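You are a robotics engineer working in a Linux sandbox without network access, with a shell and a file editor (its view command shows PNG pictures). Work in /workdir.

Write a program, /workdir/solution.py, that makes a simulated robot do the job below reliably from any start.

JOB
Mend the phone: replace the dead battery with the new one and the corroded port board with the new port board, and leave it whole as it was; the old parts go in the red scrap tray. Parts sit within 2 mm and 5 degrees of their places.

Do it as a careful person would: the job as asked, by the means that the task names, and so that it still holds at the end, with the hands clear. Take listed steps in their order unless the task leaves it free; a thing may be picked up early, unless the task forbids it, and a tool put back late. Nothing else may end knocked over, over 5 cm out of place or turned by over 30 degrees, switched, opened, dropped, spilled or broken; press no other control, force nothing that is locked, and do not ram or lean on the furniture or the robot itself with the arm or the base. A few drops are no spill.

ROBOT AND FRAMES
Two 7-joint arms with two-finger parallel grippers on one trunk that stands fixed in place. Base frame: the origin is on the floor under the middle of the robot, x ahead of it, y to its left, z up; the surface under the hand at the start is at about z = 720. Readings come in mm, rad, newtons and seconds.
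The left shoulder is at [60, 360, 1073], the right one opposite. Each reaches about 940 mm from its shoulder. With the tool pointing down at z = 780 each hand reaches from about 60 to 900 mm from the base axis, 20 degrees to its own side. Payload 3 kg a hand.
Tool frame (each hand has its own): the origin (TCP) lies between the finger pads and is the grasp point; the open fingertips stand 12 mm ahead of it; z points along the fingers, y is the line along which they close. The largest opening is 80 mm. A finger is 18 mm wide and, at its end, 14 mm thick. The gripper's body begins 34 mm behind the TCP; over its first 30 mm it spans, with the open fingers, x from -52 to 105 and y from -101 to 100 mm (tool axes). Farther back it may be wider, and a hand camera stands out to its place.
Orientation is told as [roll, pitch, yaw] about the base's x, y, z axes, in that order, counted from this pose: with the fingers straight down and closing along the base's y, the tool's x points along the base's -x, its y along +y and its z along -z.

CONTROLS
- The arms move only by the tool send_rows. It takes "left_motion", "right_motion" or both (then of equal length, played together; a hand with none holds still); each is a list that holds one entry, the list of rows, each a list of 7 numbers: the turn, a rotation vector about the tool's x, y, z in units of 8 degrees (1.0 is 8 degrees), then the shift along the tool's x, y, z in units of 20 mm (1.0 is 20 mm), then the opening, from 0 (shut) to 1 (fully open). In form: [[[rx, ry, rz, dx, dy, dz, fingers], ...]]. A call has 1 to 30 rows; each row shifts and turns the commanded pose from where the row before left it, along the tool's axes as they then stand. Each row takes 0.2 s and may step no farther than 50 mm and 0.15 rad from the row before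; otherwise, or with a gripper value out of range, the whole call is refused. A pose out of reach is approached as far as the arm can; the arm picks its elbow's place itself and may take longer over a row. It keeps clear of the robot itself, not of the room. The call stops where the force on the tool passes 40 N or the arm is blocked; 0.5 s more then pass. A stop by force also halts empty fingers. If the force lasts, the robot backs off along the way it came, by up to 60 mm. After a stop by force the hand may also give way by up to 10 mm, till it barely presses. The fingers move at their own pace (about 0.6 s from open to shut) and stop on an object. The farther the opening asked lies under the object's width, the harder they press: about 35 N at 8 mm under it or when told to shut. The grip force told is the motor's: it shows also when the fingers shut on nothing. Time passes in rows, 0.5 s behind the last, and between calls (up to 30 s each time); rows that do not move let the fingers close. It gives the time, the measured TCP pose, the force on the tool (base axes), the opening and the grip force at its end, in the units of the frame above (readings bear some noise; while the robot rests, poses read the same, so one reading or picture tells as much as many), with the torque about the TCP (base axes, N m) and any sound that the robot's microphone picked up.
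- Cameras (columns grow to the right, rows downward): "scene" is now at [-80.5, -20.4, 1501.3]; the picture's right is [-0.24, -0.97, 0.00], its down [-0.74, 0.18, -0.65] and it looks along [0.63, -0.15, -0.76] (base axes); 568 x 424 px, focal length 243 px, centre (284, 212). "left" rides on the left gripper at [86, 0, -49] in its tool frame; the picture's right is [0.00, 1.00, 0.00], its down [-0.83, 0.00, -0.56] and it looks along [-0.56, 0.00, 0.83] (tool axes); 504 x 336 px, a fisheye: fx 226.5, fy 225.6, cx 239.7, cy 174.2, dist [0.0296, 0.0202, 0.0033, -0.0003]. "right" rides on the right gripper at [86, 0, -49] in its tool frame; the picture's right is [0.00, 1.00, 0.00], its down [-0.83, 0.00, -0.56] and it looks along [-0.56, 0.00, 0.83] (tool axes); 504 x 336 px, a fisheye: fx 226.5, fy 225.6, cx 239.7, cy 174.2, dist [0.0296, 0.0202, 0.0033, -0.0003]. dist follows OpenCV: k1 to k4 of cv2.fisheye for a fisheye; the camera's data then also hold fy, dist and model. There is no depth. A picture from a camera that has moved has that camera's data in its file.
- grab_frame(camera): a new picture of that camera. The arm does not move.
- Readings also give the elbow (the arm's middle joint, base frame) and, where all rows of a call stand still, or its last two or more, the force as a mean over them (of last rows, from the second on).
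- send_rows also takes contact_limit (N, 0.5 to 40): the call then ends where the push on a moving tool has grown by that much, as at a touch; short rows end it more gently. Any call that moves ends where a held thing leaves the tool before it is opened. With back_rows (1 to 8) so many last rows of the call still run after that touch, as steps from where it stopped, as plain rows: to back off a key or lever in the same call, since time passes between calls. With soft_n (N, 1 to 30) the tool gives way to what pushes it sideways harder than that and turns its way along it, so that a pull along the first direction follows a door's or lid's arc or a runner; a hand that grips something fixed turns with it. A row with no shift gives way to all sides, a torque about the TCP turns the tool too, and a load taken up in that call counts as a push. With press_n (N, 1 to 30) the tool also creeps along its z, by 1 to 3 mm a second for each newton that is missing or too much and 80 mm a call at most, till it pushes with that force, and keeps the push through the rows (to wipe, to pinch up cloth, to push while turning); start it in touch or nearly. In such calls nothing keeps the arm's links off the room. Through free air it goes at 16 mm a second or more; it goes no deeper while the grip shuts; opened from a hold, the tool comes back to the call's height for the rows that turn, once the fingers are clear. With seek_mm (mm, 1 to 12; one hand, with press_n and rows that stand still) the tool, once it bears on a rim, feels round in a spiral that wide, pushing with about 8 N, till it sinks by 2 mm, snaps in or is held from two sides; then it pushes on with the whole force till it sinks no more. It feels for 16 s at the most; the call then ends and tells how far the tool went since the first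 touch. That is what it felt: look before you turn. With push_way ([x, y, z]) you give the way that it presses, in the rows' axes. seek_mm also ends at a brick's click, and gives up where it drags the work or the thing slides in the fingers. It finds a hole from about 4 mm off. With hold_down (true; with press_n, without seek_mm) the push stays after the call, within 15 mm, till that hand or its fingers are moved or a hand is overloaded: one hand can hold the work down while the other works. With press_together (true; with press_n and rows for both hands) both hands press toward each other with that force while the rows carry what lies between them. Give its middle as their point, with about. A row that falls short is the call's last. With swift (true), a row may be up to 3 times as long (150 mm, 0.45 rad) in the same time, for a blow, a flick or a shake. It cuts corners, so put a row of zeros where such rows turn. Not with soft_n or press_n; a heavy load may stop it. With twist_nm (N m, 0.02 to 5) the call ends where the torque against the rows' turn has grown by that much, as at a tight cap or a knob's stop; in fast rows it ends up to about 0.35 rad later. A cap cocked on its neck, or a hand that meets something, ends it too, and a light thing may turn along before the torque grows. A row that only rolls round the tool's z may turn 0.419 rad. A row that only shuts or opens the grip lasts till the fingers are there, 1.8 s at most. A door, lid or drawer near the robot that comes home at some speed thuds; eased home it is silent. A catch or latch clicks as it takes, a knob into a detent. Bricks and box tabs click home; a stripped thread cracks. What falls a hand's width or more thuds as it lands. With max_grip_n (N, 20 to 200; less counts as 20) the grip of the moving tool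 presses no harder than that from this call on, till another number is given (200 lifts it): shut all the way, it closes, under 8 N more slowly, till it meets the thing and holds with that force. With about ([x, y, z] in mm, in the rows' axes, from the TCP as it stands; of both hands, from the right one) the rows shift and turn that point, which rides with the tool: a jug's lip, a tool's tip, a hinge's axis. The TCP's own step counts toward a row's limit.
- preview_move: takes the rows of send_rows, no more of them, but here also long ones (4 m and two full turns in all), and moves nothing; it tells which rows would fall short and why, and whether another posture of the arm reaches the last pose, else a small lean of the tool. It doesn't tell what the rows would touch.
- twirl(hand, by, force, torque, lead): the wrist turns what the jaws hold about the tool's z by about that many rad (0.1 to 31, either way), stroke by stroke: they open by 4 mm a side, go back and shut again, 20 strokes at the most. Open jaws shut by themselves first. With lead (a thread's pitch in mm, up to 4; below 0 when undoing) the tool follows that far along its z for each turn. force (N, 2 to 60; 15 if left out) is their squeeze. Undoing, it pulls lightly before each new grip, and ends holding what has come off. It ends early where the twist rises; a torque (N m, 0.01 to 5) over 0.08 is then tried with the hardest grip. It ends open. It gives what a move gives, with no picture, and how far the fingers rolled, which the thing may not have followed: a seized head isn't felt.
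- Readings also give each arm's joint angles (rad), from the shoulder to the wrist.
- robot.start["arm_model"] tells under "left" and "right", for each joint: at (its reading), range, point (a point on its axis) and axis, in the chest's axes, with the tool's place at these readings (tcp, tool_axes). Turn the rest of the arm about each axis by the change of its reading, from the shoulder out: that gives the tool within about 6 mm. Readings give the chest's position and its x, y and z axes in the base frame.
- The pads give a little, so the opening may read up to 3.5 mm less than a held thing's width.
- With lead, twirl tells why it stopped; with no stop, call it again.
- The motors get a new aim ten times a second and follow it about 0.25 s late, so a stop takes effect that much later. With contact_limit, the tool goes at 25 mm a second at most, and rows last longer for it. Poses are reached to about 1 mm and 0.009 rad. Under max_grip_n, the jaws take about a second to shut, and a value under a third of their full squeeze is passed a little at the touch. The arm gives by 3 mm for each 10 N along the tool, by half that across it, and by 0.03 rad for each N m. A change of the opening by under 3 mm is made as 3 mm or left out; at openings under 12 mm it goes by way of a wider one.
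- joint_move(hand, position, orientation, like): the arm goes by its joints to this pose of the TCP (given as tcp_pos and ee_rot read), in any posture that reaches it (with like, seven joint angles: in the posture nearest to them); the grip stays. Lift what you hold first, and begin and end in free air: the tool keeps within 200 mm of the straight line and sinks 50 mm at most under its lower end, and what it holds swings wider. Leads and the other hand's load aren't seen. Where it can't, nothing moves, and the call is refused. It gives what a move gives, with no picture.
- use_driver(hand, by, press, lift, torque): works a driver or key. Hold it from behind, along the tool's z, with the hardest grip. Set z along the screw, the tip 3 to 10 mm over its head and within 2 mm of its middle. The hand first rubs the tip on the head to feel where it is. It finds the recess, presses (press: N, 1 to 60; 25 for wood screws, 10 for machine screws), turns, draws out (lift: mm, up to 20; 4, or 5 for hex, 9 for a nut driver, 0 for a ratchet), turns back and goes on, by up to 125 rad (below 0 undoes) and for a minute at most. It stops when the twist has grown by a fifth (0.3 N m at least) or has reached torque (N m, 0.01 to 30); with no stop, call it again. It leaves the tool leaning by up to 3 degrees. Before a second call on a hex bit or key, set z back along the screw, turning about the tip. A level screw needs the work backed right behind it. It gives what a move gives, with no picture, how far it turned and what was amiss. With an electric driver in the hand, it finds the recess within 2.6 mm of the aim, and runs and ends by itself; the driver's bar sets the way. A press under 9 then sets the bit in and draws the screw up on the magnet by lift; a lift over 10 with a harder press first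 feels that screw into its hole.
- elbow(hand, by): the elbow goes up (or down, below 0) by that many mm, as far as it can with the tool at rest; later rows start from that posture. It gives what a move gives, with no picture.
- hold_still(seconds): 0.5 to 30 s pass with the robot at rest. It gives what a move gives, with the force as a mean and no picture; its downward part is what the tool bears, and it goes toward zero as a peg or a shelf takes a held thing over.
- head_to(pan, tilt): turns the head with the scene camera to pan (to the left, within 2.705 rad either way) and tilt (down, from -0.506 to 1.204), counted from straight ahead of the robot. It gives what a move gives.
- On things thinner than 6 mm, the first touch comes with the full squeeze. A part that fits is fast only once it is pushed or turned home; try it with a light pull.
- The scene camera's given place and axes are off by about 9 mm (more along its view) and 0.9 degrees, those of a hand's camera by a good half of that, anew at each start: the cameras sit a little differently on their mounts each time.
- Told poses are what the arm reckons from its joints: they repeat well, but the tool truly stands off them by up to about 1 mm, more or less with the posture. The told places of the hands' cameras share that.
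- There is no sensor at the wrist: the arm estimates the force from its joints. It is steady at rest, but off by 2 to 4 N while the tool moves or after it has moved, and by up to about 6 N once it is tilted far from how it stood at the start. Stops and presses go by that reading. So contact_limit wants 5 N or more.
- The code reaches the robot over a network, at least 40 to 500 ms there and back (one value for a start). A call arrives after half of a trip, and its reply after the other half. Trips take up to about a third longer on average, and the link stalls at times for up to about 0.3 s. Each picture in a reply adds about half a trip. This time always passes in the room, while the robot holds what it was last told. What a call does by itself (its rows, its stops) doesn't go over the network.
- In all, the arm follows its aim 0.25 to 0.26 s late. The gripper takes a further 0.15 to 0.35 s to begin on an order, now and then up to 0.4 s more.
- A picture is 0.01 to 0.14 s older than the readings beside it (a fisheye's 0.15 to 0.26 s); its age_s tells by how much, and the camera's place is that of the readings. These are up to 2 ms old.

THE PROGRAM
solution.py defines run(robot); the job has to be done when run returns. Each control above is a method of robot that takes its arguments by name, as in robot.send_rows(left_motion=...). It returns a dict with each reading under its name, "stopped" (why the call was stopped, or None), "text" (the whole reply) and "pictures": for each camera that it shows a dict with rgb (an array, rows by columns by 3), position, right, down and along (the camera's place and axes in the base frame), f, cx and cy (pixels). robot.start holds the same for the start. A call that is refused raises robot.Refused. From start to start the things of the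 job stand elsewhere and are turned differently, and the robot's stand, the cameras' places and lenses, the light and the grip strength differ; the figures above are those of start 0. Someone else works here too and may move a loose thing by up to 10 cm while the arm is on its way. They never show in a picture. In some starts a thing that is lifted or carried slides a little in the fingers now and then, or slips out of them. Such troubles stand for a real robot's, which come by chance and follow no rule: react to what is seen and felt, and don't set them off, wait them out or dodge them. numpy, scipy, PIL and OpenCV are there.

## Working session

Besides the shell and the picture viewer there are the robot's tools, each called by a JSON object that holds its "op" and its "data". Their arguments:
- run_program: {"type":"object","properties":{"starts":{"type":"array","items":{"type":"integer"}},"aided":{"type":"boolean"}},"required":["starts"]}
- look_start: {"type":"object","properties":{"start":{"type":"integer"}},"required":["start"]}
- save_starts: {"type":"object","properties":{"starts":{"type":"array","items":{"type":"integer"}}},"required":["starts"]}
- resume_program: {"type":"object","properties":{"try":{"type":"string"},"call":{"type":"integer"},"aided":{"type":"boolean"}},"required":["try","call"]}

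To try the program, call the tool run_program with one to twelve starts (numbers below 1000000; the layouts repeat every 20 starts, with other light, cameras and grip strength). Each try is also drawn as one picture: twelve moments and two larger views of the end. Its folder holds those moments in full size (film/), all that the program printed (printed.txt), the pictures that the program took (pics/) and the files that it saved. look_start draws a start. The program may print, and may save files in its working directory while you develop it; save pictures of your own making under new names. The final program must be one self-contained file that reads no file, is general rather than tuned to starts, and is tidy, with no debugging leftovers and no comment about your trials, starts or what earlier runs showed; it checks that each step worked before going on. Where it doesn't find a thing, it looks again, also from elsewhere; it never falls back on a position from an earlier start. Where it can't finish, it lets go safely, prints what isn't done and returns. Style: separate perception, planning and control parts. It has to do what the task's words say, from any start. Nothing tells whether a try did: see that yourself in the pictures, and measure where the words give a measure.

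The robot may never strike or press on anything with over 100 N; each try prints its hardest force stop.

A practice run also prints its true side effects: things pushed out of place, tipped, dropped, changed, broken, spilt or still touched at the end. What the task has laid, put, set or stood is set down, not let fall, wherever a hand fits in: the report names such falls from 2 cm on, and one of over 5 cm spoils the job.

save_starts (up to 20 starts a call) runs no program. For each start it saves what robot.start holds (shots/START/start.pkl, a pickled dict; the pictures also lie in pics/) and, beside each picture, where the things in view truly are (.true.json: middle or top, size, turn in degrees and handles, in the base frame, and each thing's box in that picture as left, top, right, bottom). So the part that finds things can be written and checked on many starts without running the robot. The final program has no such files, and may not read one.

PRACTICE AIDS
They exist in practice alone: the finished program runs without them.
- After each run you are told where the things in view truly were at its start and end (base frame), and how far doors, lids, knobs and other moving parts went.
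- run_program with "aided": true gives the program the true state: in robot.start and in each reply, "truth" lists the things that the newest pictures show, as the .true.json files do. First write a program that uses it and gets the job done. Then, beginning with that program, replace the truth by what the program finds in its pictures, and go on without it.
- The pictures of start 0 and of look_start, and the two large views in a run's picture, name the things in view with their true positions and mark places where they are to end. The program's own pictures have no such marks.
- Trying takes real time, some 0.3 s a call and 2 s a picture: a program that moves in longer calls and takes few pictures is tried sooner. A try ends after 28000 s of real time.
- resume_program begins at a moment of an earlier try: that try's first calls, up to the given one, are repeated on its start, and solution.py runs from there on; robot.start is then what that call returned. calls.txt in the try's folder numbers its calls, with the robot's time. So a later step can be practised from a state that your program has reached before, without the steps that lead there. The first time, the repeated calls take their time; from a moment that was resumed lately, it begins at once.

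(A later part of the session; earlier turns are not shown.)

```bash
cd /workdir; cat src/a_geometry.py src/b_models.py
```

```text
"""Mend the phone: strip it, scrap the dead battery and corroded port board, rebuild it.

The file has five parts: geometry, models of the things, perception, planning and control,
followed by the job that ties them together. Lengths are in mm, angles in rad, forces in N.
A pose is a 4 x 4 matrix.
"""
from dataclasses import dataclass, replace
from functools import cache
from itertools import islice, product

import cv2
import numpy as np
from scipy import ndimage
from scipy.optimize import least_squares
from scipy.spatial.transform import Rotation


class Failed(Exception):
    """A step did not work; the message says what was seen or felt."""


class Mishap(Failed):
    """It went wrong in a way that is worth another attempt."""


# ======================================================================================
# Geometry
# ======================================================================================

def pose(x=0.0, y=0.0, z=0.0, yaw=0.0):
    c, s = np.cos(yaw), np.sin(yaw)
    return np.array([[c, -s, 0, x], [s, c, 0, y], [0, 0, 1, z], [0, 0, 0, 1]], float)


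def motion(shift=(0, 0, 0), turn=(0, 0, 0)):
    """The pose made of a shift and a rotation vector."""
    result = np.eye(4)
    result[:3, :3] = Rotation.from_rotvec(np.array(turn, float)).as_matrix()
    result[:3, 3] = shift
    return result


def inverse(frame):
    return np.linalg.inv(frame)


def transform(frame, points):
    return np.asarray(points, float) @ frame[:3, :3].T + frame[:3, 3]


def raised(frame, by):
    return pose(z=by) @ frame


def at_height(frame, z):
    return raised(frame, z - frame[2, 3])


def yaw_of(frame):
    return np.arctan2(frame[1, 0], frame[0, 0])


def levelled(frame):
    return pose(*frame[:3, 3], yaw_of(frame))


def turn_of(frame):
    return Rotation.from_matrix(frame[:3, :3]).as_rotvec()


def distance(one, other):
    return np.linalg.norm(one[:3, 3] - other[:3, 3])


def apart(one, other):
    """Level distance between two poses."""
    return np.linalg.norm(one[:2, 3] - other[:2, 3])


def turned(one, other):
    """The angle between two poses."""
    return np.linalg.norm(turn_of(inverse(one) @ other))


def alike(one, other):
    return apart(one, other) < 3 and turned(one, other) < 0.1


def wrapped(angle):
    return (angle + np.pi) % (2 * np.pi) - np.pi


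def unit(vectors):
    return vectors / (np.linalg.norm(vectors, axis=-1, keepdims=True) + 1e-12)


@dataclass
class Box:
    frame: np.ndarray       # at its middle
    half: np.ndarray

    def carried(self, frame):
        return Box(frame @ self.frame, self.half)

    def grown(self, by):
        return Box(self.frame, self.half + by)

    def holds(self, points):
        return np.all(np.abs(transform(inverse(self.frame), points)) < self.half, axis=-1)

    def hides(self, points, eye):
        start = transform(inverse(self.frame), eye)
        ray = transform(inverse(self.frame), points) - start + 1e-9
        one, other = (-self.half - start) / ray, (self.half - start) / ray
        enters, leaves = np.minimum(one, other).max(-1), np.maximum(one, other).min(-1)
        return (enters < leaves) & (enters < 1) & (leaves > 0)

    def meets(self, other):
        """Whether two boxes overlap: they do unless some axis separates them."""
        gap = other.frame[:3, 3] - self.frame[:3, 3]
        if np.linalg.norm(gap) > np.linalg.norm(self.half) + np.linalg.norm(other.half):
            return False
        mine, theirs = self.frame[:3, :3].T, other.frame[:3, :3].T
        axes = np.vstack([mine, theirs, np.cross(mine[:, None], theirs).reshape(9, 3)])
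        widths = np.abs(axes @ mine.T) @ self.half + np.abs(axes @ theirs.T) @ other.half
        return bool(np.all(np.abs(axes @ gap) <= widths + 1e-9))

    @property
    def top(self):
        return self.frame[2, 3] + np.abs(self.frame[2, :3]) @ self.half

    @property
    def bottom(self):
        return 2 * self.frame[2, 3] - self.top


def box(width, length, bottom, top, x=0.0, y=0.0):
    return Box(pose(x, y, (bottom + top) / 2), np.array([width, length, top - bottom]) / 2)


def placed(boxes, frame):
    return [solid.carried(frame) for solid in boxes]


def collide(ones, others):
    return any(one.meets(other) for one in ones for other in others)


# ======================================================================================
# Models. A thing's origin is the middle of its underside; x runs across the phone, y toward
# its camera end. An edge is told by a mix of red, green and blue that is higher inside it.
# ======================================================================================

TABLE = 720.0       # each arm counts its heights so that the table's top lies here
TEAL, BLUE, WARM, RED = (-1, 0.5, 0.5), (-1, 0, 1), (1, 0, -1), (1, -1, 0)
GREEN, YELLOW, LIGHT, DARK = (-1, 1, 0), (0, 1, -1), (0.3, 0.3, 0.3), (-0.3, -0.3, -0.3)
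ANY = (0, 0, 0)     # for an edge that may be any step in colour


@dataclass
class Edge:
    points: np.ndarray      # spots along the edge by corners of its cross-section by 3
    normals: np.ndarray
    colour: tuple
    spacing: float

    def silhouette(self, eye):
        """At each spot, the corner of the cross-section that looks outermost from eye."""
        rays = self.points - eye
        spread = np.einsum("nkc,nc->nk", rays, self.normals) / np.maximum(-rays[..., 2], 1)
        return self.points[np.arange(len(rays)), spread.argmax(axis=1)]


@dataclass(eq=False)
class Model:
    name: str
    size: tuple
    edges: list
    solids: list = None         # the room that it takes up; its bounding box if left out
    berth: float = 0.0          # the hand keeps this much farther off
    seat: np.ndarray = None     # where a part belongs in the phone
    catch: bool = False         # it snaps into its seat
    symmetric: bool = False     # it looks the same after half a turn
    reverse: "Model" = None     # the same part turned over
    upturned: bool = False
    blank: bool = False         # nothing shows inside its outline

    def __post_init__(self):
        self.width, self.length, self.height = self.size
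        self.solids = self.solids or [box(self.width, self.length, 0, self.height)]
        self.spots = np.concatenate([edge.points[:, -1] for edge in self.edges])
        self.radius = np.linalg.norm(self.spots[:, :2], axis=1).max()


def edge_through(spots, normals, section, colour, spacing):
    """section is a height, or the (inset, height) corners of the side from the bottom up."""
    corners = [(0, section)] if np.isscalar(section) else section
    points = [[(*(spot - inset * normal), z) for inset, z in corners]
              for spot, normal in zip(spots, normals)]
    return [Edge(np.array(points), np.pad(normals, ((0, 0), (0, 1))), colour, spacing)]


def line(start, end, section, colour, spacing=2.0):
    """A straight edge with the inside on its left."""
    run = np.subtract(end, start)
    spots = np.linspace(start, end, max(2, round(np.hypot(*run) / spacing) + 1))
    normals = np.tile(unit(run[::-1] * [1, -1]), (len(spots), 1))
    return edge_through(spots, normals, section, colour, spacing)


def rectangle(x0, x1, y0, y1, section, colour, corner=1.0, spacing=1.5, sides="SENW"):
    ends = {"S": ((x0 + corner, y0), (x1 - corner, y0)),
            "E": ((x1, y0 + corner), (x1, y1 - corner)),
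            "N": ((x1 - corner, y1), (x0 + corner, y1)),
            "W": ((x0, y1 - corner), (x0, y0 + corner))}
    return [edge for side in sides for edge in line(*ends[side], section, colour, spacing)]


def circle(x, y, radius, z, colour, spacing=2.0):
    angles = np.linspace(0, 2 * np.pi, round(2 * np.pi * radius / spacing), endpoint=False)
    normals = np.column_stack([np.cos(angles), np.sin(angles)])
    return edge_through([x, y] + radius * normals, normals, z, colour, spacing)


def rounded_corners(x, y, radius, section, colour):
    """The four corners of an outline that spans from -x to x and from -y to y."""
    angles = np.radians([angle for angle in np.arange(0, 360, 22.5) if angle % 90])
    normals = np.column_stack([np.cos(angles), np.sin(angles)])
    spots = np.sign(normals) * [x - radius, y - radius] + radius * normals
    return edge_through(spots, normals, section, colour, 0.4 * radius)


def stripe(start, end, width, z, colour, spacing=2.0):
    side = unit(np.subtract(end, start))[::-1] * [1, -1] * width / 2
    return (line(start + side, end + side, z, colour, spacing)
            + line(end - side, start - side, z, colour, spacing))


def cover_edges(z):
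    side = [(0, z), (0, z + 6.7), (1.5, z + 8.6)]
    return (rectangle(-29.9, 29.9, -62.9, 62.9, side, TEAL, corner=9, spacing=4)
            + rectangle(-22.7, -5.8, 38.4, 55.2, z + 8.8, DARK, corner=5, spacing=1)
            + circle(0.2, 50.3, 2.1, z + 8.8, WARM, spacing=1.5))


def bridge_edges(length, plate=4.8):
    """The outline of a black plate at this height, with a leg along either side."""
    return (rectangle(-26.5, 26.5, -length / 2, length / 2, [(0, 0.2), (0, 6.2)], DARK,
                      corner=1.5, spacing=3.5, sides="EW")
            + rectangle(-23, 23, -length / 2, length / 2, [(0, plate), (0, plate + 1.4)], DARK,
                        corner=1.5, spacing=8, sides="NS"))


def board_back_edges(colour):
    """The outline of an upturned port board, with its tab."""
    return (rectangle(-21.8, 21.8, -9.4, 6, 3, colour, spacing=3, sides="SEW")
            + rectangle(-12, 7.6, 6, 9.4, 3, colour, spacing=3, sides="ENW")
            + line((21, 6), (9, 6), 3, colour, 3) + line((-13, 6), (-21, 6), 3, colour, 3))


def leaflet_model():
    """The instruction sheet: white paper with dark panels, leaning back from its foot.

    It stands at the back of the bench, so the hand also keeps out of the room behind it.
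    """
    lean = motion(turn=(np.radians(63), 0, 0))
    edges = (rectangle(-210, 210, 2, 220, 0, LIGHT, corner=5, spacing=10, sides="SEW")
             + rectangle(116, 181, 15, 110, 0, DARK, corner=5, spacing=8)
             + rectangle(-203, -104, 10, 112, 0, DARK, corner=5, spacing=10, sides="SE")
             + rectangle(-100, 203, 147, 245, 0, DARK, corner=5, spacing=10, sides="SE"))
    for edge in edges:
        edge.points = transform(lean, edge.points)
    sheet = box(420, 300, -150, 0, y=150).carried(lean)
    wall = box(1400, 200, 0, 800, y=335)
    return Model("leaflet", (420, 135, 265), edges, [sheet, wall], berth=15)


CLAMP_EDGES = (rectangle(-60, 60, -84.9, 84.9, [(0, 4), (0, 14), (1, 15.3)], DARK, 5, 4)
               + rectangle(-7, 7, 93, 105, [(2, 22), (0, 27), (2, 32)], YELLOW, 2, sides="EW"))
CLAMP_SOLIDS = [box(120, 170, 0, 15.3), box(34, 152, 15, 33), box(18, 32, 16, 36, y=89),
                box(62, 128, 28, 35.5), box(50, 86, 35, 37.1, y=-17), box(50, 30, 35, 37, y=41),
                box(14, 14, 35, 41, x=-14, y=47)]
MAIN_BOARD_EDGES = (rectangle(-25.2, 25.2, 26.2, 56.5, 36.7, BLUE, spacing=2, sides="EW")
                    + rectangle(-3.2, 23, 31, 48, 39.5, WARM, spacing=2, sides="SW")
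                    + rectangle(-19.3, -9, 28, 31.3, 38, WARM, corner=1.2, spacing=2))
PHONE = Model("phone", (120, 170, 44), CLAMP_EDGES + MAIN_BOARD_EDGES, CLAMP_SOLIDS)
CLOSED_PHONE = Model("phone", (120, 170, 44), CLAMP_EDGES + cover_edges(35), CLAMP_SOLIDS)
CLAMP_BASE = CLAMP_SOLIDS[0].top

TRAY_FLOOR, TRAY_SIDE = 4.0, [(5, 0), (1, 3.7), (0.6, 28.3)]
TRAY = Model(
    "scrap tray", (130, 150, 28),
    rectangle(-65, 65, -75, 75, TRAY_SIDE, RED, corner=14, spacing=6)
    + rounded_corners(65, 75, 12.3, TRAY_SIDE, RED),
    [box(130, 150, 0, TRAY_FLOOR), box(4, 150, 0, 28, x=-63), box(4, 150, 0, 28, x=63),
     box(130, 4, 0, 28, y=-73), box(130, 4, 0, 28, y=73)], symmetric=True)
MAT = Model(
    "mat of new parts", (130, 170, 10),
    rectangle(-64.9, 64.9, -84.7, 84.7, [(0, 0), (0, 3)], YELLOW, corner=12, spacing=6),
    [box(130, 170, 0, 3), box(22, 150, 0, 10)], symmetric=True)
LEAFLET = leaflet_model()
HOLDERS = (PHONE, TRAY, MAT)

COVER = Model("back cover", (60, 126, 8.8), cover_edges(0), seat=pose(0, 0, 35), catch=True)
COIL = Model(
    "coil plate", (53, 44, 6.2),
    bridge_edges(44) + circle(0, 0, 19.2, 6.3, WARM) + circle(0, 0, 7.5, 6.3, BLUE),
    seat=pose(0, -6, 35.5), catch=True, symmetric=True)
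SPEAKER = Model(
    "loudspeaker", (53, 19, 6.2),
    bridge_edges(19) + rectangle(-4.1, 20.2, -6.65, 6.65, 6.3, LIGHT, corner=2.5, spacing=0.9),
    seat=pose(0, -49, 35.5), catch=True)

CELL_SIDE = [(0, 0), (0, 5)]
NEW_BATTERY = Model(
    "new battery", (44, 58, 4.6),
    rectangle(-21.8, 21.8, -28.8, 24, CELL_SIDE, BLUE, spacing=2, sides="SEW")
    + line((21, 23.9), (-7, 23.9), 5, BLUE) + line((-10, 22.3), (-17, 22.3), 5, BLUE, 1)
    + rectangle(-21.8, 21.8, 24, 29.1, CELL_SIDE, RED, spacing=2, sides="ENW")
    + stripe((-14.7, 12), (-14.7, 16.5), 1.5, 5, LIGHT, 1)
    + stripe((-2.2, 12), (-2.2, 16.5), 1.4, 5, LIGHT, 1),
    seat=COIL.seat)
DEAD_BATTERY = Model(
    "dead battery", (44, 58, 4.6),
    line((-7, 23.9), (21, 23.9), 5, YELLOW)
    + rectangle(-21.8, 21.8, 24, 29.1, CELL_SIDE, YELLOW, spacing=2, sides="ENW")
    + stripe((-15, 0), (15, -25), 2.2, 5, RED) + stripe((15, 0), (-15, -25), 2.2, 5, RED),
    seat=COIL.seat)

BOARD_SIDE, SOCKET_SIDE, CHIP_SIDE = [(0, 0.3), (0, 1.4)], [(0, 2.4), (0, 3.3)], [(0, 1.4), (0, 3)]
NEW_BOARD = Model(
    "new port board", (44, 19, 3.3),
    line((21, 6.3), (13.5, 6.3), BOARD_SIDE, RED, 1.5)
    + line((-9.5, 6.3), (-21, 6.3), BOARD_SIDE, RED, 1.5)
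    + line((-13, -9.15), (-6.5, -9.15), BOARD_SIDE, RED, 1.5)
    + line((5.5, -9.15), (14, -9.15), BOARD_SIDE, RED, 1.5)
    + rectangle(-22, 21.8, 1, 6.3, BOARD_SIDE, RED, spacing=1, sides="EW")
    + rectangle(-21.8, -14.2, -8.4, 0, SOCKET_SIDE, GREEN, sides="EN")
    + rectangle(-4.9, 4.2, -9.5, -1.9, SOCKET_SIDE, GREEN, sides="ENW")
    + rectangle(14.8, 21.5, -6.4, 0.7, CHIP_SIDE, GREEN, sides="NW")
    + circle(9.2, -5.1, 2, 2.3, YELLOW, 1.5),
    seat=SPEAKER.seat)
OLD_BOARD = Model(
    "corroded port board", (44, 19, 3.3),
    rectangle(-21.8, -14.2, -8.4, 0, SOCKET_SIDE, GREEN)
    + rectangle(-4.9, 4.2, -9.5, -1.9, SOCKET_SIDE, GREEN, sides="S")
    + rectangle(14.8, 21.5, -6.4, 0.7, CHIP_SIDE, DARK, sides="SNW")
    + rectangle(-3.3, 9.3, 5.3, 9.3, [(0, 1.4), (0, 2.4)], DARK, sides="SW")
    + rectangle(-2.5, 8, 6.2, 7.9, 2.5, WARM, sides="NS")
    + circle(9.2, -5.1, 2, 2.3, WARM, 1.5) + circle(-8.4, -2.1, 1.9, 1.6, LIGHT, 1.5)
    + line((-1.5, 4), (-3.3, -1), 1.6, GREEN, 1) + line((14, 1.5), (10.5, 4.6), 1.6, GREEN, 1),
    seat=SPEAKER.seat)


def add_underside(part, edges, **looks):
    """Tell how a part looks that has fallen on its back."""
    part.reverse = replace(part, edges=edges, reverse=part, upturned=True, **looks)


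CELL_BACK = (-21.7, 21.7, -28.7, 28.7, [(0, 0), (0, 4.3)])
add_underside(COVER, rectangle(-29.9, 29.9, -62.9, 62.9, [(0, 2), (0, 8.8)], TEAL, 9, 4))
add_underside(COIL, bridge_edges(44, plate=0), blank=True)
add_underside(SPEAKER, bridge_edges(19, plate=0), blank=True)
add_underside(NEW_BATTERY, rectangle(*CELL_BACK, BLUE, spacing=2), blank=True, symmetric=True)
add_underside(DEAD_BATTERY, rectangle(*CELL_BACK, ANY, spacing=2), blank=True, symmetric=True)
add_underside(NEW_BOARD, board_back_edges(RED))
add_underside(OLD_BOARD, board_back_edges(YELLOW) + stripe((3.1, 4.8), (3.1, 8), 4.2, 3, LIGHT, 1)
              + circle(-1.9, 7.9, 1, 3, LIGHT, 1) + circle(-17.9, -7.5, 1.5, 3, LIGHT, 1)
              + circle(8.4, -2.1, 1.9, 3, LIGHT, 1) + line((-19, 1), (-18.5, -2.5), 3, LIGHT, 1)
              + rectangle(13, 17.5, -5, 1.8, 3, LIGHT, spacing=1))


@cache
def markings(part):
    """A part's top without its outline."""
    inside = box(part.width - 4, part.length - 4, 0, 20)
    return replace(part, edges=[edge for edge in part.edges if inside.holds(edge.points).any()])
```

```bash
cd /workdir; cat src/e_control.py src/f_job.py
```

```text
# ======================================================================================
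# Control
# ======================================================================================

ROW_SHIFT, ROW_TURN, ROWS_PER_CALL = 20.0, np.radians(8), 30
TOUCH_FORCE, GUARD_FORCE, GRIP_FORCE, PUSH_FORCE = 6, 10, 20, 29
GIVE_ACROSS = 0.15      # mm for each newton
STANDOFF = 7.0          # the last stretch before a touch, which is crept


class Arm:
    """One arm: where it is told to be (aim), where it is (tool) and what it feels and hears."""

    def __init__(self, robot, side):
        self.robot, self.side = robot, side
        self.reach = Reach(robot.start, side)
        self.mount, self.height_error, self.calibrated = NOMINAL_MOUNT, 0.0, False
        self.grip, self.heard, self.stuck = None, "", False
        self._read(robot.start)
        self.aim, self.aim_opening = self.tool, WIDEST

    def _read(self, reply):
        turn = Rotation.from_euler("xyz", reply[f"{self.side}_ee_rot"]).as_rotvec()
        told = motion(reply[f"{self.side}_tcp_pos"], turn) @ FINGERS_DOWN
        self.tool = raised(told, -self.height_error)
        self.opening = reply[f"{self.side}_opening"]
        self.force = np.array(reply[f"{self.side}_ft_force"])
        self.reach.note_wrist(self.tool, reply[f"{self.side}_joint angles"][-1])
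        self.heard += str(reply.get("heard", ""))

    def _order(self, control, **arguments):
        """Call one of the robot's controls; gives why it stopped early, or None."""
        try:
            reply = control(**arguments)
        except self.robot.Refused as refusal:
            raise Mishap(f"the robot refused a move: {refusal}") from refusal
        self._read(reply)
        return reply["stopped"]

    def _follow(self, waypoints, **options):
        """Play one row for each waypoint; gives why the robot stopped early, or None."""
        for begin in range(0, len(waypoints), ROWS_PER_CALL):
            rows, aims = [], [self.aim]
            for waypoint in waypoints[begin:begin + ROWS_PER_CALL]:
                step = inverse(aims[-1]) @ waypoint
                # Rows count in hundredths, so each one takes up what the last left over.
                row = np.round([*turn_of(step) / ROW_TURN, *step[:3, 3] / ROW_SHIFT], 2)
                aims.append(aims[-1] @ motion(row[3:] * ROW_SHIFT, row[:3] * ROW_TURN))
                rows.append([*row.tolist(), float(self.aim_opening / WIDEST)])
            stop = self._order(self.robot.send_rows, **{f"{self.side}_motion": [rows]}, **options)
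            self.aim = aims[-1]
            if stop:
                nearest = min(aims, key=lambda aim: distance(aim, self.tool))
                on_line = "row's line" in stop and apart(nearest, self.tool) < 1.5
                self.aim = at_height(nearest, self.tool[2, 3]) if on_line else self.tool
                return stop
            if distance(self.aim, self.tool) > 30:
                self._give_up_aim()
        return None

    def _give_up_aim(self):
        self.aim, self.stuck = self.tool, True
        raise Mishap(f"the {self.side} hand fell short of its aim")

    def swing_to(self, tool):
        """Go by the joints, which brings the elbow up and frees an arm that is at their ends."""
        told = raised(tool, self.height_error) @ FINGERS_DOWN
        stop = self._order(self.robot.joint_move, hand=self.side, position=told[:3, 3].tolist(),
                           orientation=Rotation.from_matrix(told[:3, :3]).as_euler("xyz").tolist(),
                           like=self.robot.start[f"{self.side}_joint angles"])
        self.aim, self.stuck = self.tool if stop else tool, False
        if stop:
            raise Mishap(f"the {self.side} hand was {stop}")

    def load(self):
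        """What the hand holds, in the tool's frame."""
        return placed(self.grip.part.solids, inverse(self.grip.hold)) if self.grip else []

    def solids(self):
        """The hand and its load, with the room that the fingers are about to sweep."""
        narrow, wide = sorted([self.opening, self.aim_opening])
        return hand_solids(wide, narrow) + self.load()

    def move(self, *targets, step=40.0):
        """Move through free air from target to target, easing in and out."""
        waypoints = [waypoint for start, end in zip((self.aim, *targets), targets)
                     for waypoint in self.reach.path(start, end, step, eased=True)]
        goal = targets[-1]
        for _ in range(3):
            stop = self._follow([*waypoints, goal])
            if stop:
                raise Mishap(f"the {self.side} hand was {stop}")
            if distance(goal, self.tool) < 3 and turned(goal, self.tool) < 0.025:
                return
            self.aim = self.tool
            waypoints = self.reach.path(self.aim, goal, 10)
        self._give_up_aim()

    def creep(self, depth, step=0.6, force=TOUCH_FORCE):
        """Go straight down by depth or till something is touched; true if it was."""
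        waypoints = self.reach.path(self.aim, raised(self.aim, -depth), step)
        return bool(self._follow(waypoints, contact_limit=force))

    def descend(self, target, beyond=0.0, within=1.5):
        """From above, line up on target and come down on it; true if something was touched."""
        near = raised(target, STANDOFF)
        depth = self.tool[2, 3] - near[2, 3]
        if depth > 8 and self.creep(depth, step=3, force=GUARD_FORCE):
            return True
        self.move(near, step=10)
        for _ in range(4):
            error = (near - self.tool)[:3, 3]
            if np.abs(error[:2]).max() <= within:
                break
            self._follow([pose(*0.6 * error[:2]) @ self.aim])
        return self.creep((self.aim[2, 3] + self.tool[2, 3]) / 2 - target[2, 3] + beyond)

    def open_to(self, width, rise=0.0):
        self.aim_opening = min(width, WIDEST)
        self._follow([raised(self.aim, rise)] * 3)
        self.grip = None

    def close(self):
        self.aim_opening = 0
        self._follow([self.aim] * 4, max_grip_n=GRIP_FORCE)

    def holds(self):
        return self.grip is not None and abs(self.opening - self.grip.width) < 5

    def check_grip(self):
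        if not self.holds():
            raise Mishap(f"the {self.grip.part.name} is not held; the fingers are "
                         f"{self.opening:.0f} mm apart")

    def slide(self, shift):
        """From a touch, move along the table while pressing lightly on what was touched."""
        self._follow(self.reach.path(self.aim, shift @ self.aim, 3), press_n=TOUCH_FORCE)
        self.aim = at_height(self.aim, self.tool[2, 3])

    def push_till_snap(self):
        """From a touch, push straight down ever harder, then ease off; true if a catch took."""
        rest, way, self.heard = self.force, [self.aim], ""
        while "snap" not in self.heard and self.force[2] < PUSH_FORCE and len(way) < 11:
            sideways = np.clip(GIVE_ACROSS * (self.force - rest)[:2], -0.8, 0.8)
            if self._follow([pose(*sideways, -1.8) @ self.aim]):
                break
            way.append(self.aim)
        self._follow(way[::-1])
        return "snap" in self.heard

    def set_height(self, height):
        """From now on, count the tool's present height as this one. The camera's stays."""
        error = self.tool[2, 3] - height
        self.height_error += error
        self.tool, self.aim = raised(self.tool, -error), raised(self.aim, -error)
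        self.mount = raised(self.mount, -error)

    def look(self):
        """A view from the hand's camera once it is at rest; the fingers and their load block it."""
        for _ in range(3):
            before = self.tool
            self._follow([self.aim])
            if distance(before, self.tool) < 0.5:
                break
        picture = self.robot.grab_frame(camera=self.side)["pictures"][self.side]
        fingers = [solid.grown(2.5) for solid in finger_solids(self.opening)]
        return View(picture, self.tool, self.mount, placed(fingers + self.load(), self.tool))


# ======================================================================================
# The job
# ======================================================================================

STEPS = [
    ("take off the back cover", COVER, ASIDE),
    ("take out the coil plate", COIL, ASIDE),
    ("take out the loudspeaker", SPEAKER, ASIDE),
    ("put the dead battery in the scrap tray", DEAD_BATTERY, SCRAP),
    ("put the corroded port board in the scrap tray", OLD_BOARD, SCRAP),
    ("fit the new port board", NEW_BOARD, SEAT),
    ("fit the new battery", NEW_BATTERY, SEAT),
    ("refit the loudspeaker", SPEAKER, SEAT),
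    ("refit the coil plate", COIL, SEAT),
    ("refit the back cover", COVER, SEAT),
    ("see that the dead battery is still in the tray", DEAD_BATTERY, SCRAP),
    ("see that the corroded port board is still in the tray", OLD_BOARD, SCRAP),
]
ATTEMPTS = 12
CARRY_STEP, BACKED_OFF = 25.0, pose(z=-40)
HEAD_POSES = [(0, 0.85), (-0.35, 0.85), (0.35, 0.85), (0, 0.6), (0, 1.1)]


class Repair:
    """Works with one arm at a time, while the other waits at rest."""

    def __init__(self, robot):
        self.robot = robot
        self.arm, self.idle = Arm(robot, "right"), Arm(robot, "left")
        self.bench = None
        self.misses = []        # poses of the tool in which the present part could not be taken
        self.lost = {TRAY}      # holders to be looked for closely before the next move
        self.fresh = set()      # holders that were, just before the present move

    def persist(self, action, *arguments):
        """Repeat an action, recovering from its mishaps, till it tells that it is through."""
        for _ in range(ATTEMPTS):
            try:
                self.recover()
                if action(*arguments):
                    return
            except Mishap as mishap:
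                print(f"Trying again: {mishap}.")
        raise Failed(f"{ATTEMPTS} attempts were not enough")

    # ---- Getting ready

    def prepare(self):
        for arm in (self.arm, self.idle):
            arm.move(at_height(arm.aim, arm.reach.hover[2, 3]))
            arm.swing_to(arm.reach.rest)
        self.bench = self.survey()
        tray = self.bench.places[TRAY] @ ACROSS
        if self.idle.reach.slack(tray) > self.arm.reach.slack(tray):
            self.arm, self.idle = self.idle, self.arm
        self.arm.swing_to(self.arm.reach.hover)
        self.calibrate()
        return True

    def survey(self):
        for pan, tilt in HEAD_POSES:
            self.robot.head_to(pan=pan, tilt=tilt)
            try:
                return Bench(View(self.robot.grab_frame(camera="scene")["pictures"]["scene"]))
            except Failed as trouble:
                print(f"Looking again: {trouble}.")
        raise Failed("the phone, the scrap tray and the new parts were not all found")

    def find_phone(self, model):
        """The phone's rough place, as a camera that is not yet calibrated can tell it."""
        guess = self.bench.places[PHONE]
        pairs = stereo_stances(self.arm.reach, guess, (WIDE_VIEW, WIDE_VIEW, 0), self.obstacles())
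        for tools in islice(pairs, 4):
            sighting = detect(self.look_from(tools), model, guess, STRAY, freedoms=FREE)
            if sighting.score > SURE:
                return levelled(sighting.pose)
        raise Mishap(f"the {self.arm.side} camera does not find the phone")

    def calibrate(self):
        """Find how the camera sits on the hand, then feel for the height of the clamp's base."""
        arm, bench = self.arm, self.bench
        if arm.calibrated:
            return
        model = CLOSED_PHONE if SEAT.reached(bench, bench.face(COVER)) else bench.looks_of(PHONE)
        phone = self.find_phone(model)
        if not self.idle.calibrated:
            # The whole map still shares the error of the head's camera.
            bench.shift((phone - bench.places[PHONE])[:2, 3])
        bench.note(PHONE, at_height(phone, TABLE))
        # How high the phone seems to stand tells, roughly, how far up the hand the camera sits.
        arm.mount = raised(arm.mount, phone[2, 3] - TABLE)
        tools = circling_stances(arm.reach, bench.places[PHONE], PHONE.length, self.obstacles())
        views = self.look_from(sorted(tools, key=arm.reach.twist))
        if len(views) < 2:
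            raise Failed(f"the {arm.side} camera does not get over the phone")
        mount, sighting = fit_mount(views, model, bench.places[PHONE], arm.mount)
        if sighting.score < SURE:
            raise Mishap(f"the {arm.side} camera's pictures of the phone do not agree")
        arm.mount = mount
        bench.note(PHONE, sighting.pose)
        bench.track(views)
        astride, arm.aim_opening = plan_probe(bench), WIDEST
        self.travel(astride)
        if not arm.descend(astride, beyond=10) or arm.tool[2, 3] > astride[2, 3] + 5:
            raise Mishap("the base of the phone's clamp was not felt")
        arm.set_height(astride[2, 3])
        arm.calibrated = True

    def change_arms(self):
        self.withdraw()
        self.arm, self.idle = self.idle, self.arm
        self.arm.swing_to(self.arm.reach.hover)
        self.calibrate()

    # ---- Getting about

    def obstacles(self):
        return self.bench.solids(without=self.arm.grip and self.arm.grip.part) if self.bench else []

    def way_to(self, tool):
        return route(self.arm.reach, self.arm.aim, tool, self.arm.solids(), self.obstacles())

    def travel(self, tool):
        """Go to above a pose of the tool."""
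        self.arm.move(*self.way_to(raised(tool, STANDOFF)), step=CARRY_STEP if self.arm.grip else 40)

    def withdraw(self):
        self.travel(self.arm.reach.hover)
        self.arm.swing_to(self.arm.reach.rest)
        return True

    # ---- Looking

    def look_from(self, tools):
        views = []
        for tool in tools:
            self.arm.move(*self.way_to(tool), tool)
            views.append(self.arm.look())
        return views

    def locate(self, thing):
        """Measure where a thing is, searching for it if it is not where it was; true if found.

        A poor sighting counts only at the thing's last place or if another one bears it out.
        """
        thing = self.bench.face(thing)
        last, doubtful = self.bench.places[thing], []
        for choice, (face, guess) in enumerate(self.guesses(thing)):
            seen = self.inspect(face, guess, choice % 4)
            if (seen.score > CLEAR
                    or seen.score > SURE and any(alike(seen.pose, other) for other in doubtful)
                    or seen.score > LIKELY and face is thing and alike(seen.pose, last)):
                self.bench.note(face, seen.pose)
                return True
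            if seen.score > SURE:
                doubtful.append(seen.pose)
        return False

    def guesses(self, thing):
        """Models and poses to check: the thing's last place, then what looks like it from
        higher up and from all sides, then what looks like it turned over."""
        last = self.bench.places[thing]
        yield thing, last
        print(f"Searching for the {thing.name}.")
        for offset in [(0, 0), (-STRAY, 0), (STRAY, 0), (0, -STRAY), (0, STRAY)]:
            area, views = pose(*offset) @ levelled(last), []
            for tool in circling_stances(self.arm.reach, area, WIDE_VIEW, self.obstacles()):
                views += self.look_from([tool])
                sighting = self.bench.spot(views[-1:], thing, area)
                if sighting.score > LIKELY:
                    yield thing, sighting.pose
            if thing.reverse and views:
                sighting = self.bench.spot_in_any(views, thing.reverse, area)
                if sighting.score > SURE:
                    yield thing.reverse, sighting.pose

    def inspect(self, thing, guess, choice):
        """A sighting from close by; choice picks the side from which to look."""
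        for _ in range(3):
            mine, other = (arm.reach.slack(levelled(guess) @ ACROSS)
                           for arm in (self.arm, self.idle))
            if mine < min(0, other):
                self.change_arms()
            pairs = stereo_stances(self.arm.reach, guess, thing.size, self.obstacles())
            pairs = list(islice(pairs, choice + 1))
            if not pairs:
                return Sighting(guess, 0)
            sighting = self.bench.spot(self.look_from(pairs[-1]), thing, guess)
            if sighting.score < LIKELY or apart(sighting.pose, guess) < 0.4 * thing.radius:
                break
            guess = sighting.pose
        return sighting

    # ---- Moving a part

    def advance(self, part, goal):
        """Make a part's next move; true instead if it is seen at its goal and sits fast there."""
        self.calibrate()
        # Where the fingers missed the part, another one may have come to lie in their way.
        neighbours = self.bench.neighbours(part) if self.misses else []
        for thing in (*self.lost, *neighbours, part):
            if not self.locate(thing) and thing not in neighbours:
                raise Failed(f"the {thing.name} is nowhere to be seen")
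        self.fresh, self.lost = self.lost, set()
        part = self.bench.face(part)
        if part.upturned and goal is SEAT:
            goal = HANDOVER
        if goal.reached(self.bench, part) and (goal is not SEAT or self.fasten(part)):
            return True
        reaches = self.arm.reach, self.idle.reach
        plan = (plan_transfer(self.bench, reaches, part, goal, self.misses)
                or plan_drag(self.bench, reaches, part))
        if plan.reach is self.idle.reach:
            self.change_arms()
        elif isinstance(plan, Drag):
            self.drag(part, plan.start, plan.shift)
        elif plan.goal is HANDOVER:
            self.pick(plan.grip)
            self.turn_over()
        else:
            self.pick(plan.grip)
            self.put(plan.goal, plan.spot)
        return False

    def drag(self, part, start, shift):
        self.arm.aim_opening = 0
        self.travel(start)
        if not self.arm.descend(start, beyond=5):
            raise Mishap(f"the fingertips did not feel the {part.name}")
        self.arm.slide(shift)
        self.bench.note(part, shift @ self.bench.places[part])

    def pick(self, grip):
        arm, target = self.arm, self.bench.places[grip.part] @ grip.hold
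        self.misses.append(target)
        arm.aim_opening = grip.opening
        self.travel(target)
        arm.descend(target, beyond=grip.deeper, within=(grip.opening - grip.width) / 6)
        if arm.tool[2, 3] > target[2, 3] + 2.2:
            raise Mishap(f"the fingers did not get down round the {grip.part.name}")
        arm.close()
        # Closing centres and squares the part; along the pads it stays where it lay.
        along, _, deep = transform(inverse(target), arm.tool[:3, 3])
        arm.grip = replace(grip, hold=grip.hold @ pose(along, 0, deep), opening=grip.width + 8)
        arm.check_grip()
        arm.move(raised(arm.aim, 9), step=4)
        arm.check_grip()
        self.misses, arm.heard = [], ""

    def turn_over(self):
        """Pass the held part to the other hand, which sets it down the other way up."""
        giver, taker = self.arm, self.idle
        grip, giving, taking = plan_handover(self.bench, giver.reach, taker.reach, giver.grip)
        self.travel(giver.reach.hover)
        try:
            giver.move(giving, step=CARRY_STEP)
            taker.swing_to(taker.reach.hover)
            taker.aim_opening = grip.opening
            taker.move(taking @ BACKED_OFF)
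            taker.move(taking, step=4)
            taker.close()
            taker.grip = grip
            if taker.holds():
                self.arm, self.idle = taker, giver
                self.bench.note(grip.part, self.bench.places[giver.grip.part])
            self.idle.open_to(WIDEST)
            self.idle.move(self.idle.aim @ BACKED_OFF, self.idle.reach.hover)
        finally:
            self.idle.swing_to(self.idle.reach.rest)
            self.arm.move(self.arm.reach.hover, step=CARRY_STEP)
        self.put(ASIDE, self.free_spot(ASIDE))
        if self.arm is taker:
            self.change_arms()

    def put(self, goal, spot):
        """Set the held part down at spot or, if that will not do, elsewhere at its goal."""
        blocked = []
        for _ in range(4):
            self.travel(spot @ self.arm.grip.hold)
            seen = self.check_spot(goal.holder, spot) if goal.holder else spot
            if apart(seen, spot) < 5:
                if self.lower(seen, exact=goal is SEAT):
                    return
                blocked.append(seen)
            spot = self.free_spot(goal, blocked)
        raise Mishap(f"the {self.arm.grip.part.name} would not go down in its place")

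    def free_spot(self, goal, blocked=()):
        for spot in goal.spots(self.bench, self.arm.reach, self.arm.grip):
            if all(apart(spot, other) > 25 for other in blocked):
                return spot
        raise Mishap(f"there is no room to put the {self.arm.grip.part.name} down")

    def check_spot(self, holder, spot):
        """Look at the holder under the held part; gives where spot on it now lies."""
        before = self.bench.places[holder]
        if holder in self.bench.track([self.arm.look()]) and holder not in self.fresh:
            self.lost.add(holder)
            raise Mishap(f"the {holder.name} is not where it was")
        return self.bench.places[holder] @ inverse(before) @ spot

    def lower(self, spot, exact):
        """Lower the held part on spot and let go; false if it does not come to rest there."""
        arm, target = self.arm, spot @ self.arm.grip.hold
        arm.check_grip()
        touched = arm.descend(target, beyond=6, within=0.5 if exact else 1.5)
        arm.check_grip()
        # It may have slid down between the pads, by its own height at the most.
        if not touched or arm.tool[2, 3] > target[2, 3] + arm.grip.part.height + 1:
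            return False
        self.release(ease=0 if exact else 1.5)
        return True

    def release(self, ease=0.0):
        """Open the fingers, rising by ease so that they drag nothing along."""
        arm, grip = self.arm, self.arm.grip
        self.bench.note(grip.part, self.bench.rested(grip.part, arm.tool @ inverse(grip.hold)))
        arm.open_to(max(grip.opening, arm.opening + 8), ease)

    def fasten(self, part):
        """Push a seated part home if it has a catch; true if it then sits fast."""
        arm = self.arm
        if not part.catch or "snap" in arm.heard:
            return True
        top = self.bench.seat(part) @ pose(z=part.height) @ ACROSS
        arm.aim_opening = 20
        self.travel(top)
        if arm.descend(top, beyond=7) and arm.tool[2, 3] < top[2, 3] + 3.5:
            arm.push_till_snap()
        return self.locate(part) and "snap" in arm.heard and SEAT.reached(self.bench, part)

    def recover(self):
        """After a mishap, set down what the hand still holds and free the arm."""
        if self.arm.holds():
            try:
                self.put(ASIDE, self.free_spot(ASIDE))
            except Mishap:
                if self.arm.holds():
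                    self.arm.creep(self.arm.tool[2, 3] - TABLE - FINGERTIP, step=2)
        if self.arm.grip:
            self.release()
        if self.arm.stuck:
            self.arm.swing_to(self.arm.reach.hover)


def run(robot):
    repair, left = Repair(robot), list(STEPS)
    try:
        repair.persist(repair.prepare)
        while left:
            words, part, goal = left[0]
            repair.persist(repair.advance, part, goal)
            print(f"Done: {words}.")
            left.pop(0)
    except Failed as trouble:
        print(f"Stopped: {trouble}.")
        print(f"Not done: {'; '.join(words for words, _, _ in left)}.")
    try:
        repair.persist(repair.withdraw)
    except Failed as trouble:
        print(f"Not done: draw the hand back; {trouble}.")
```

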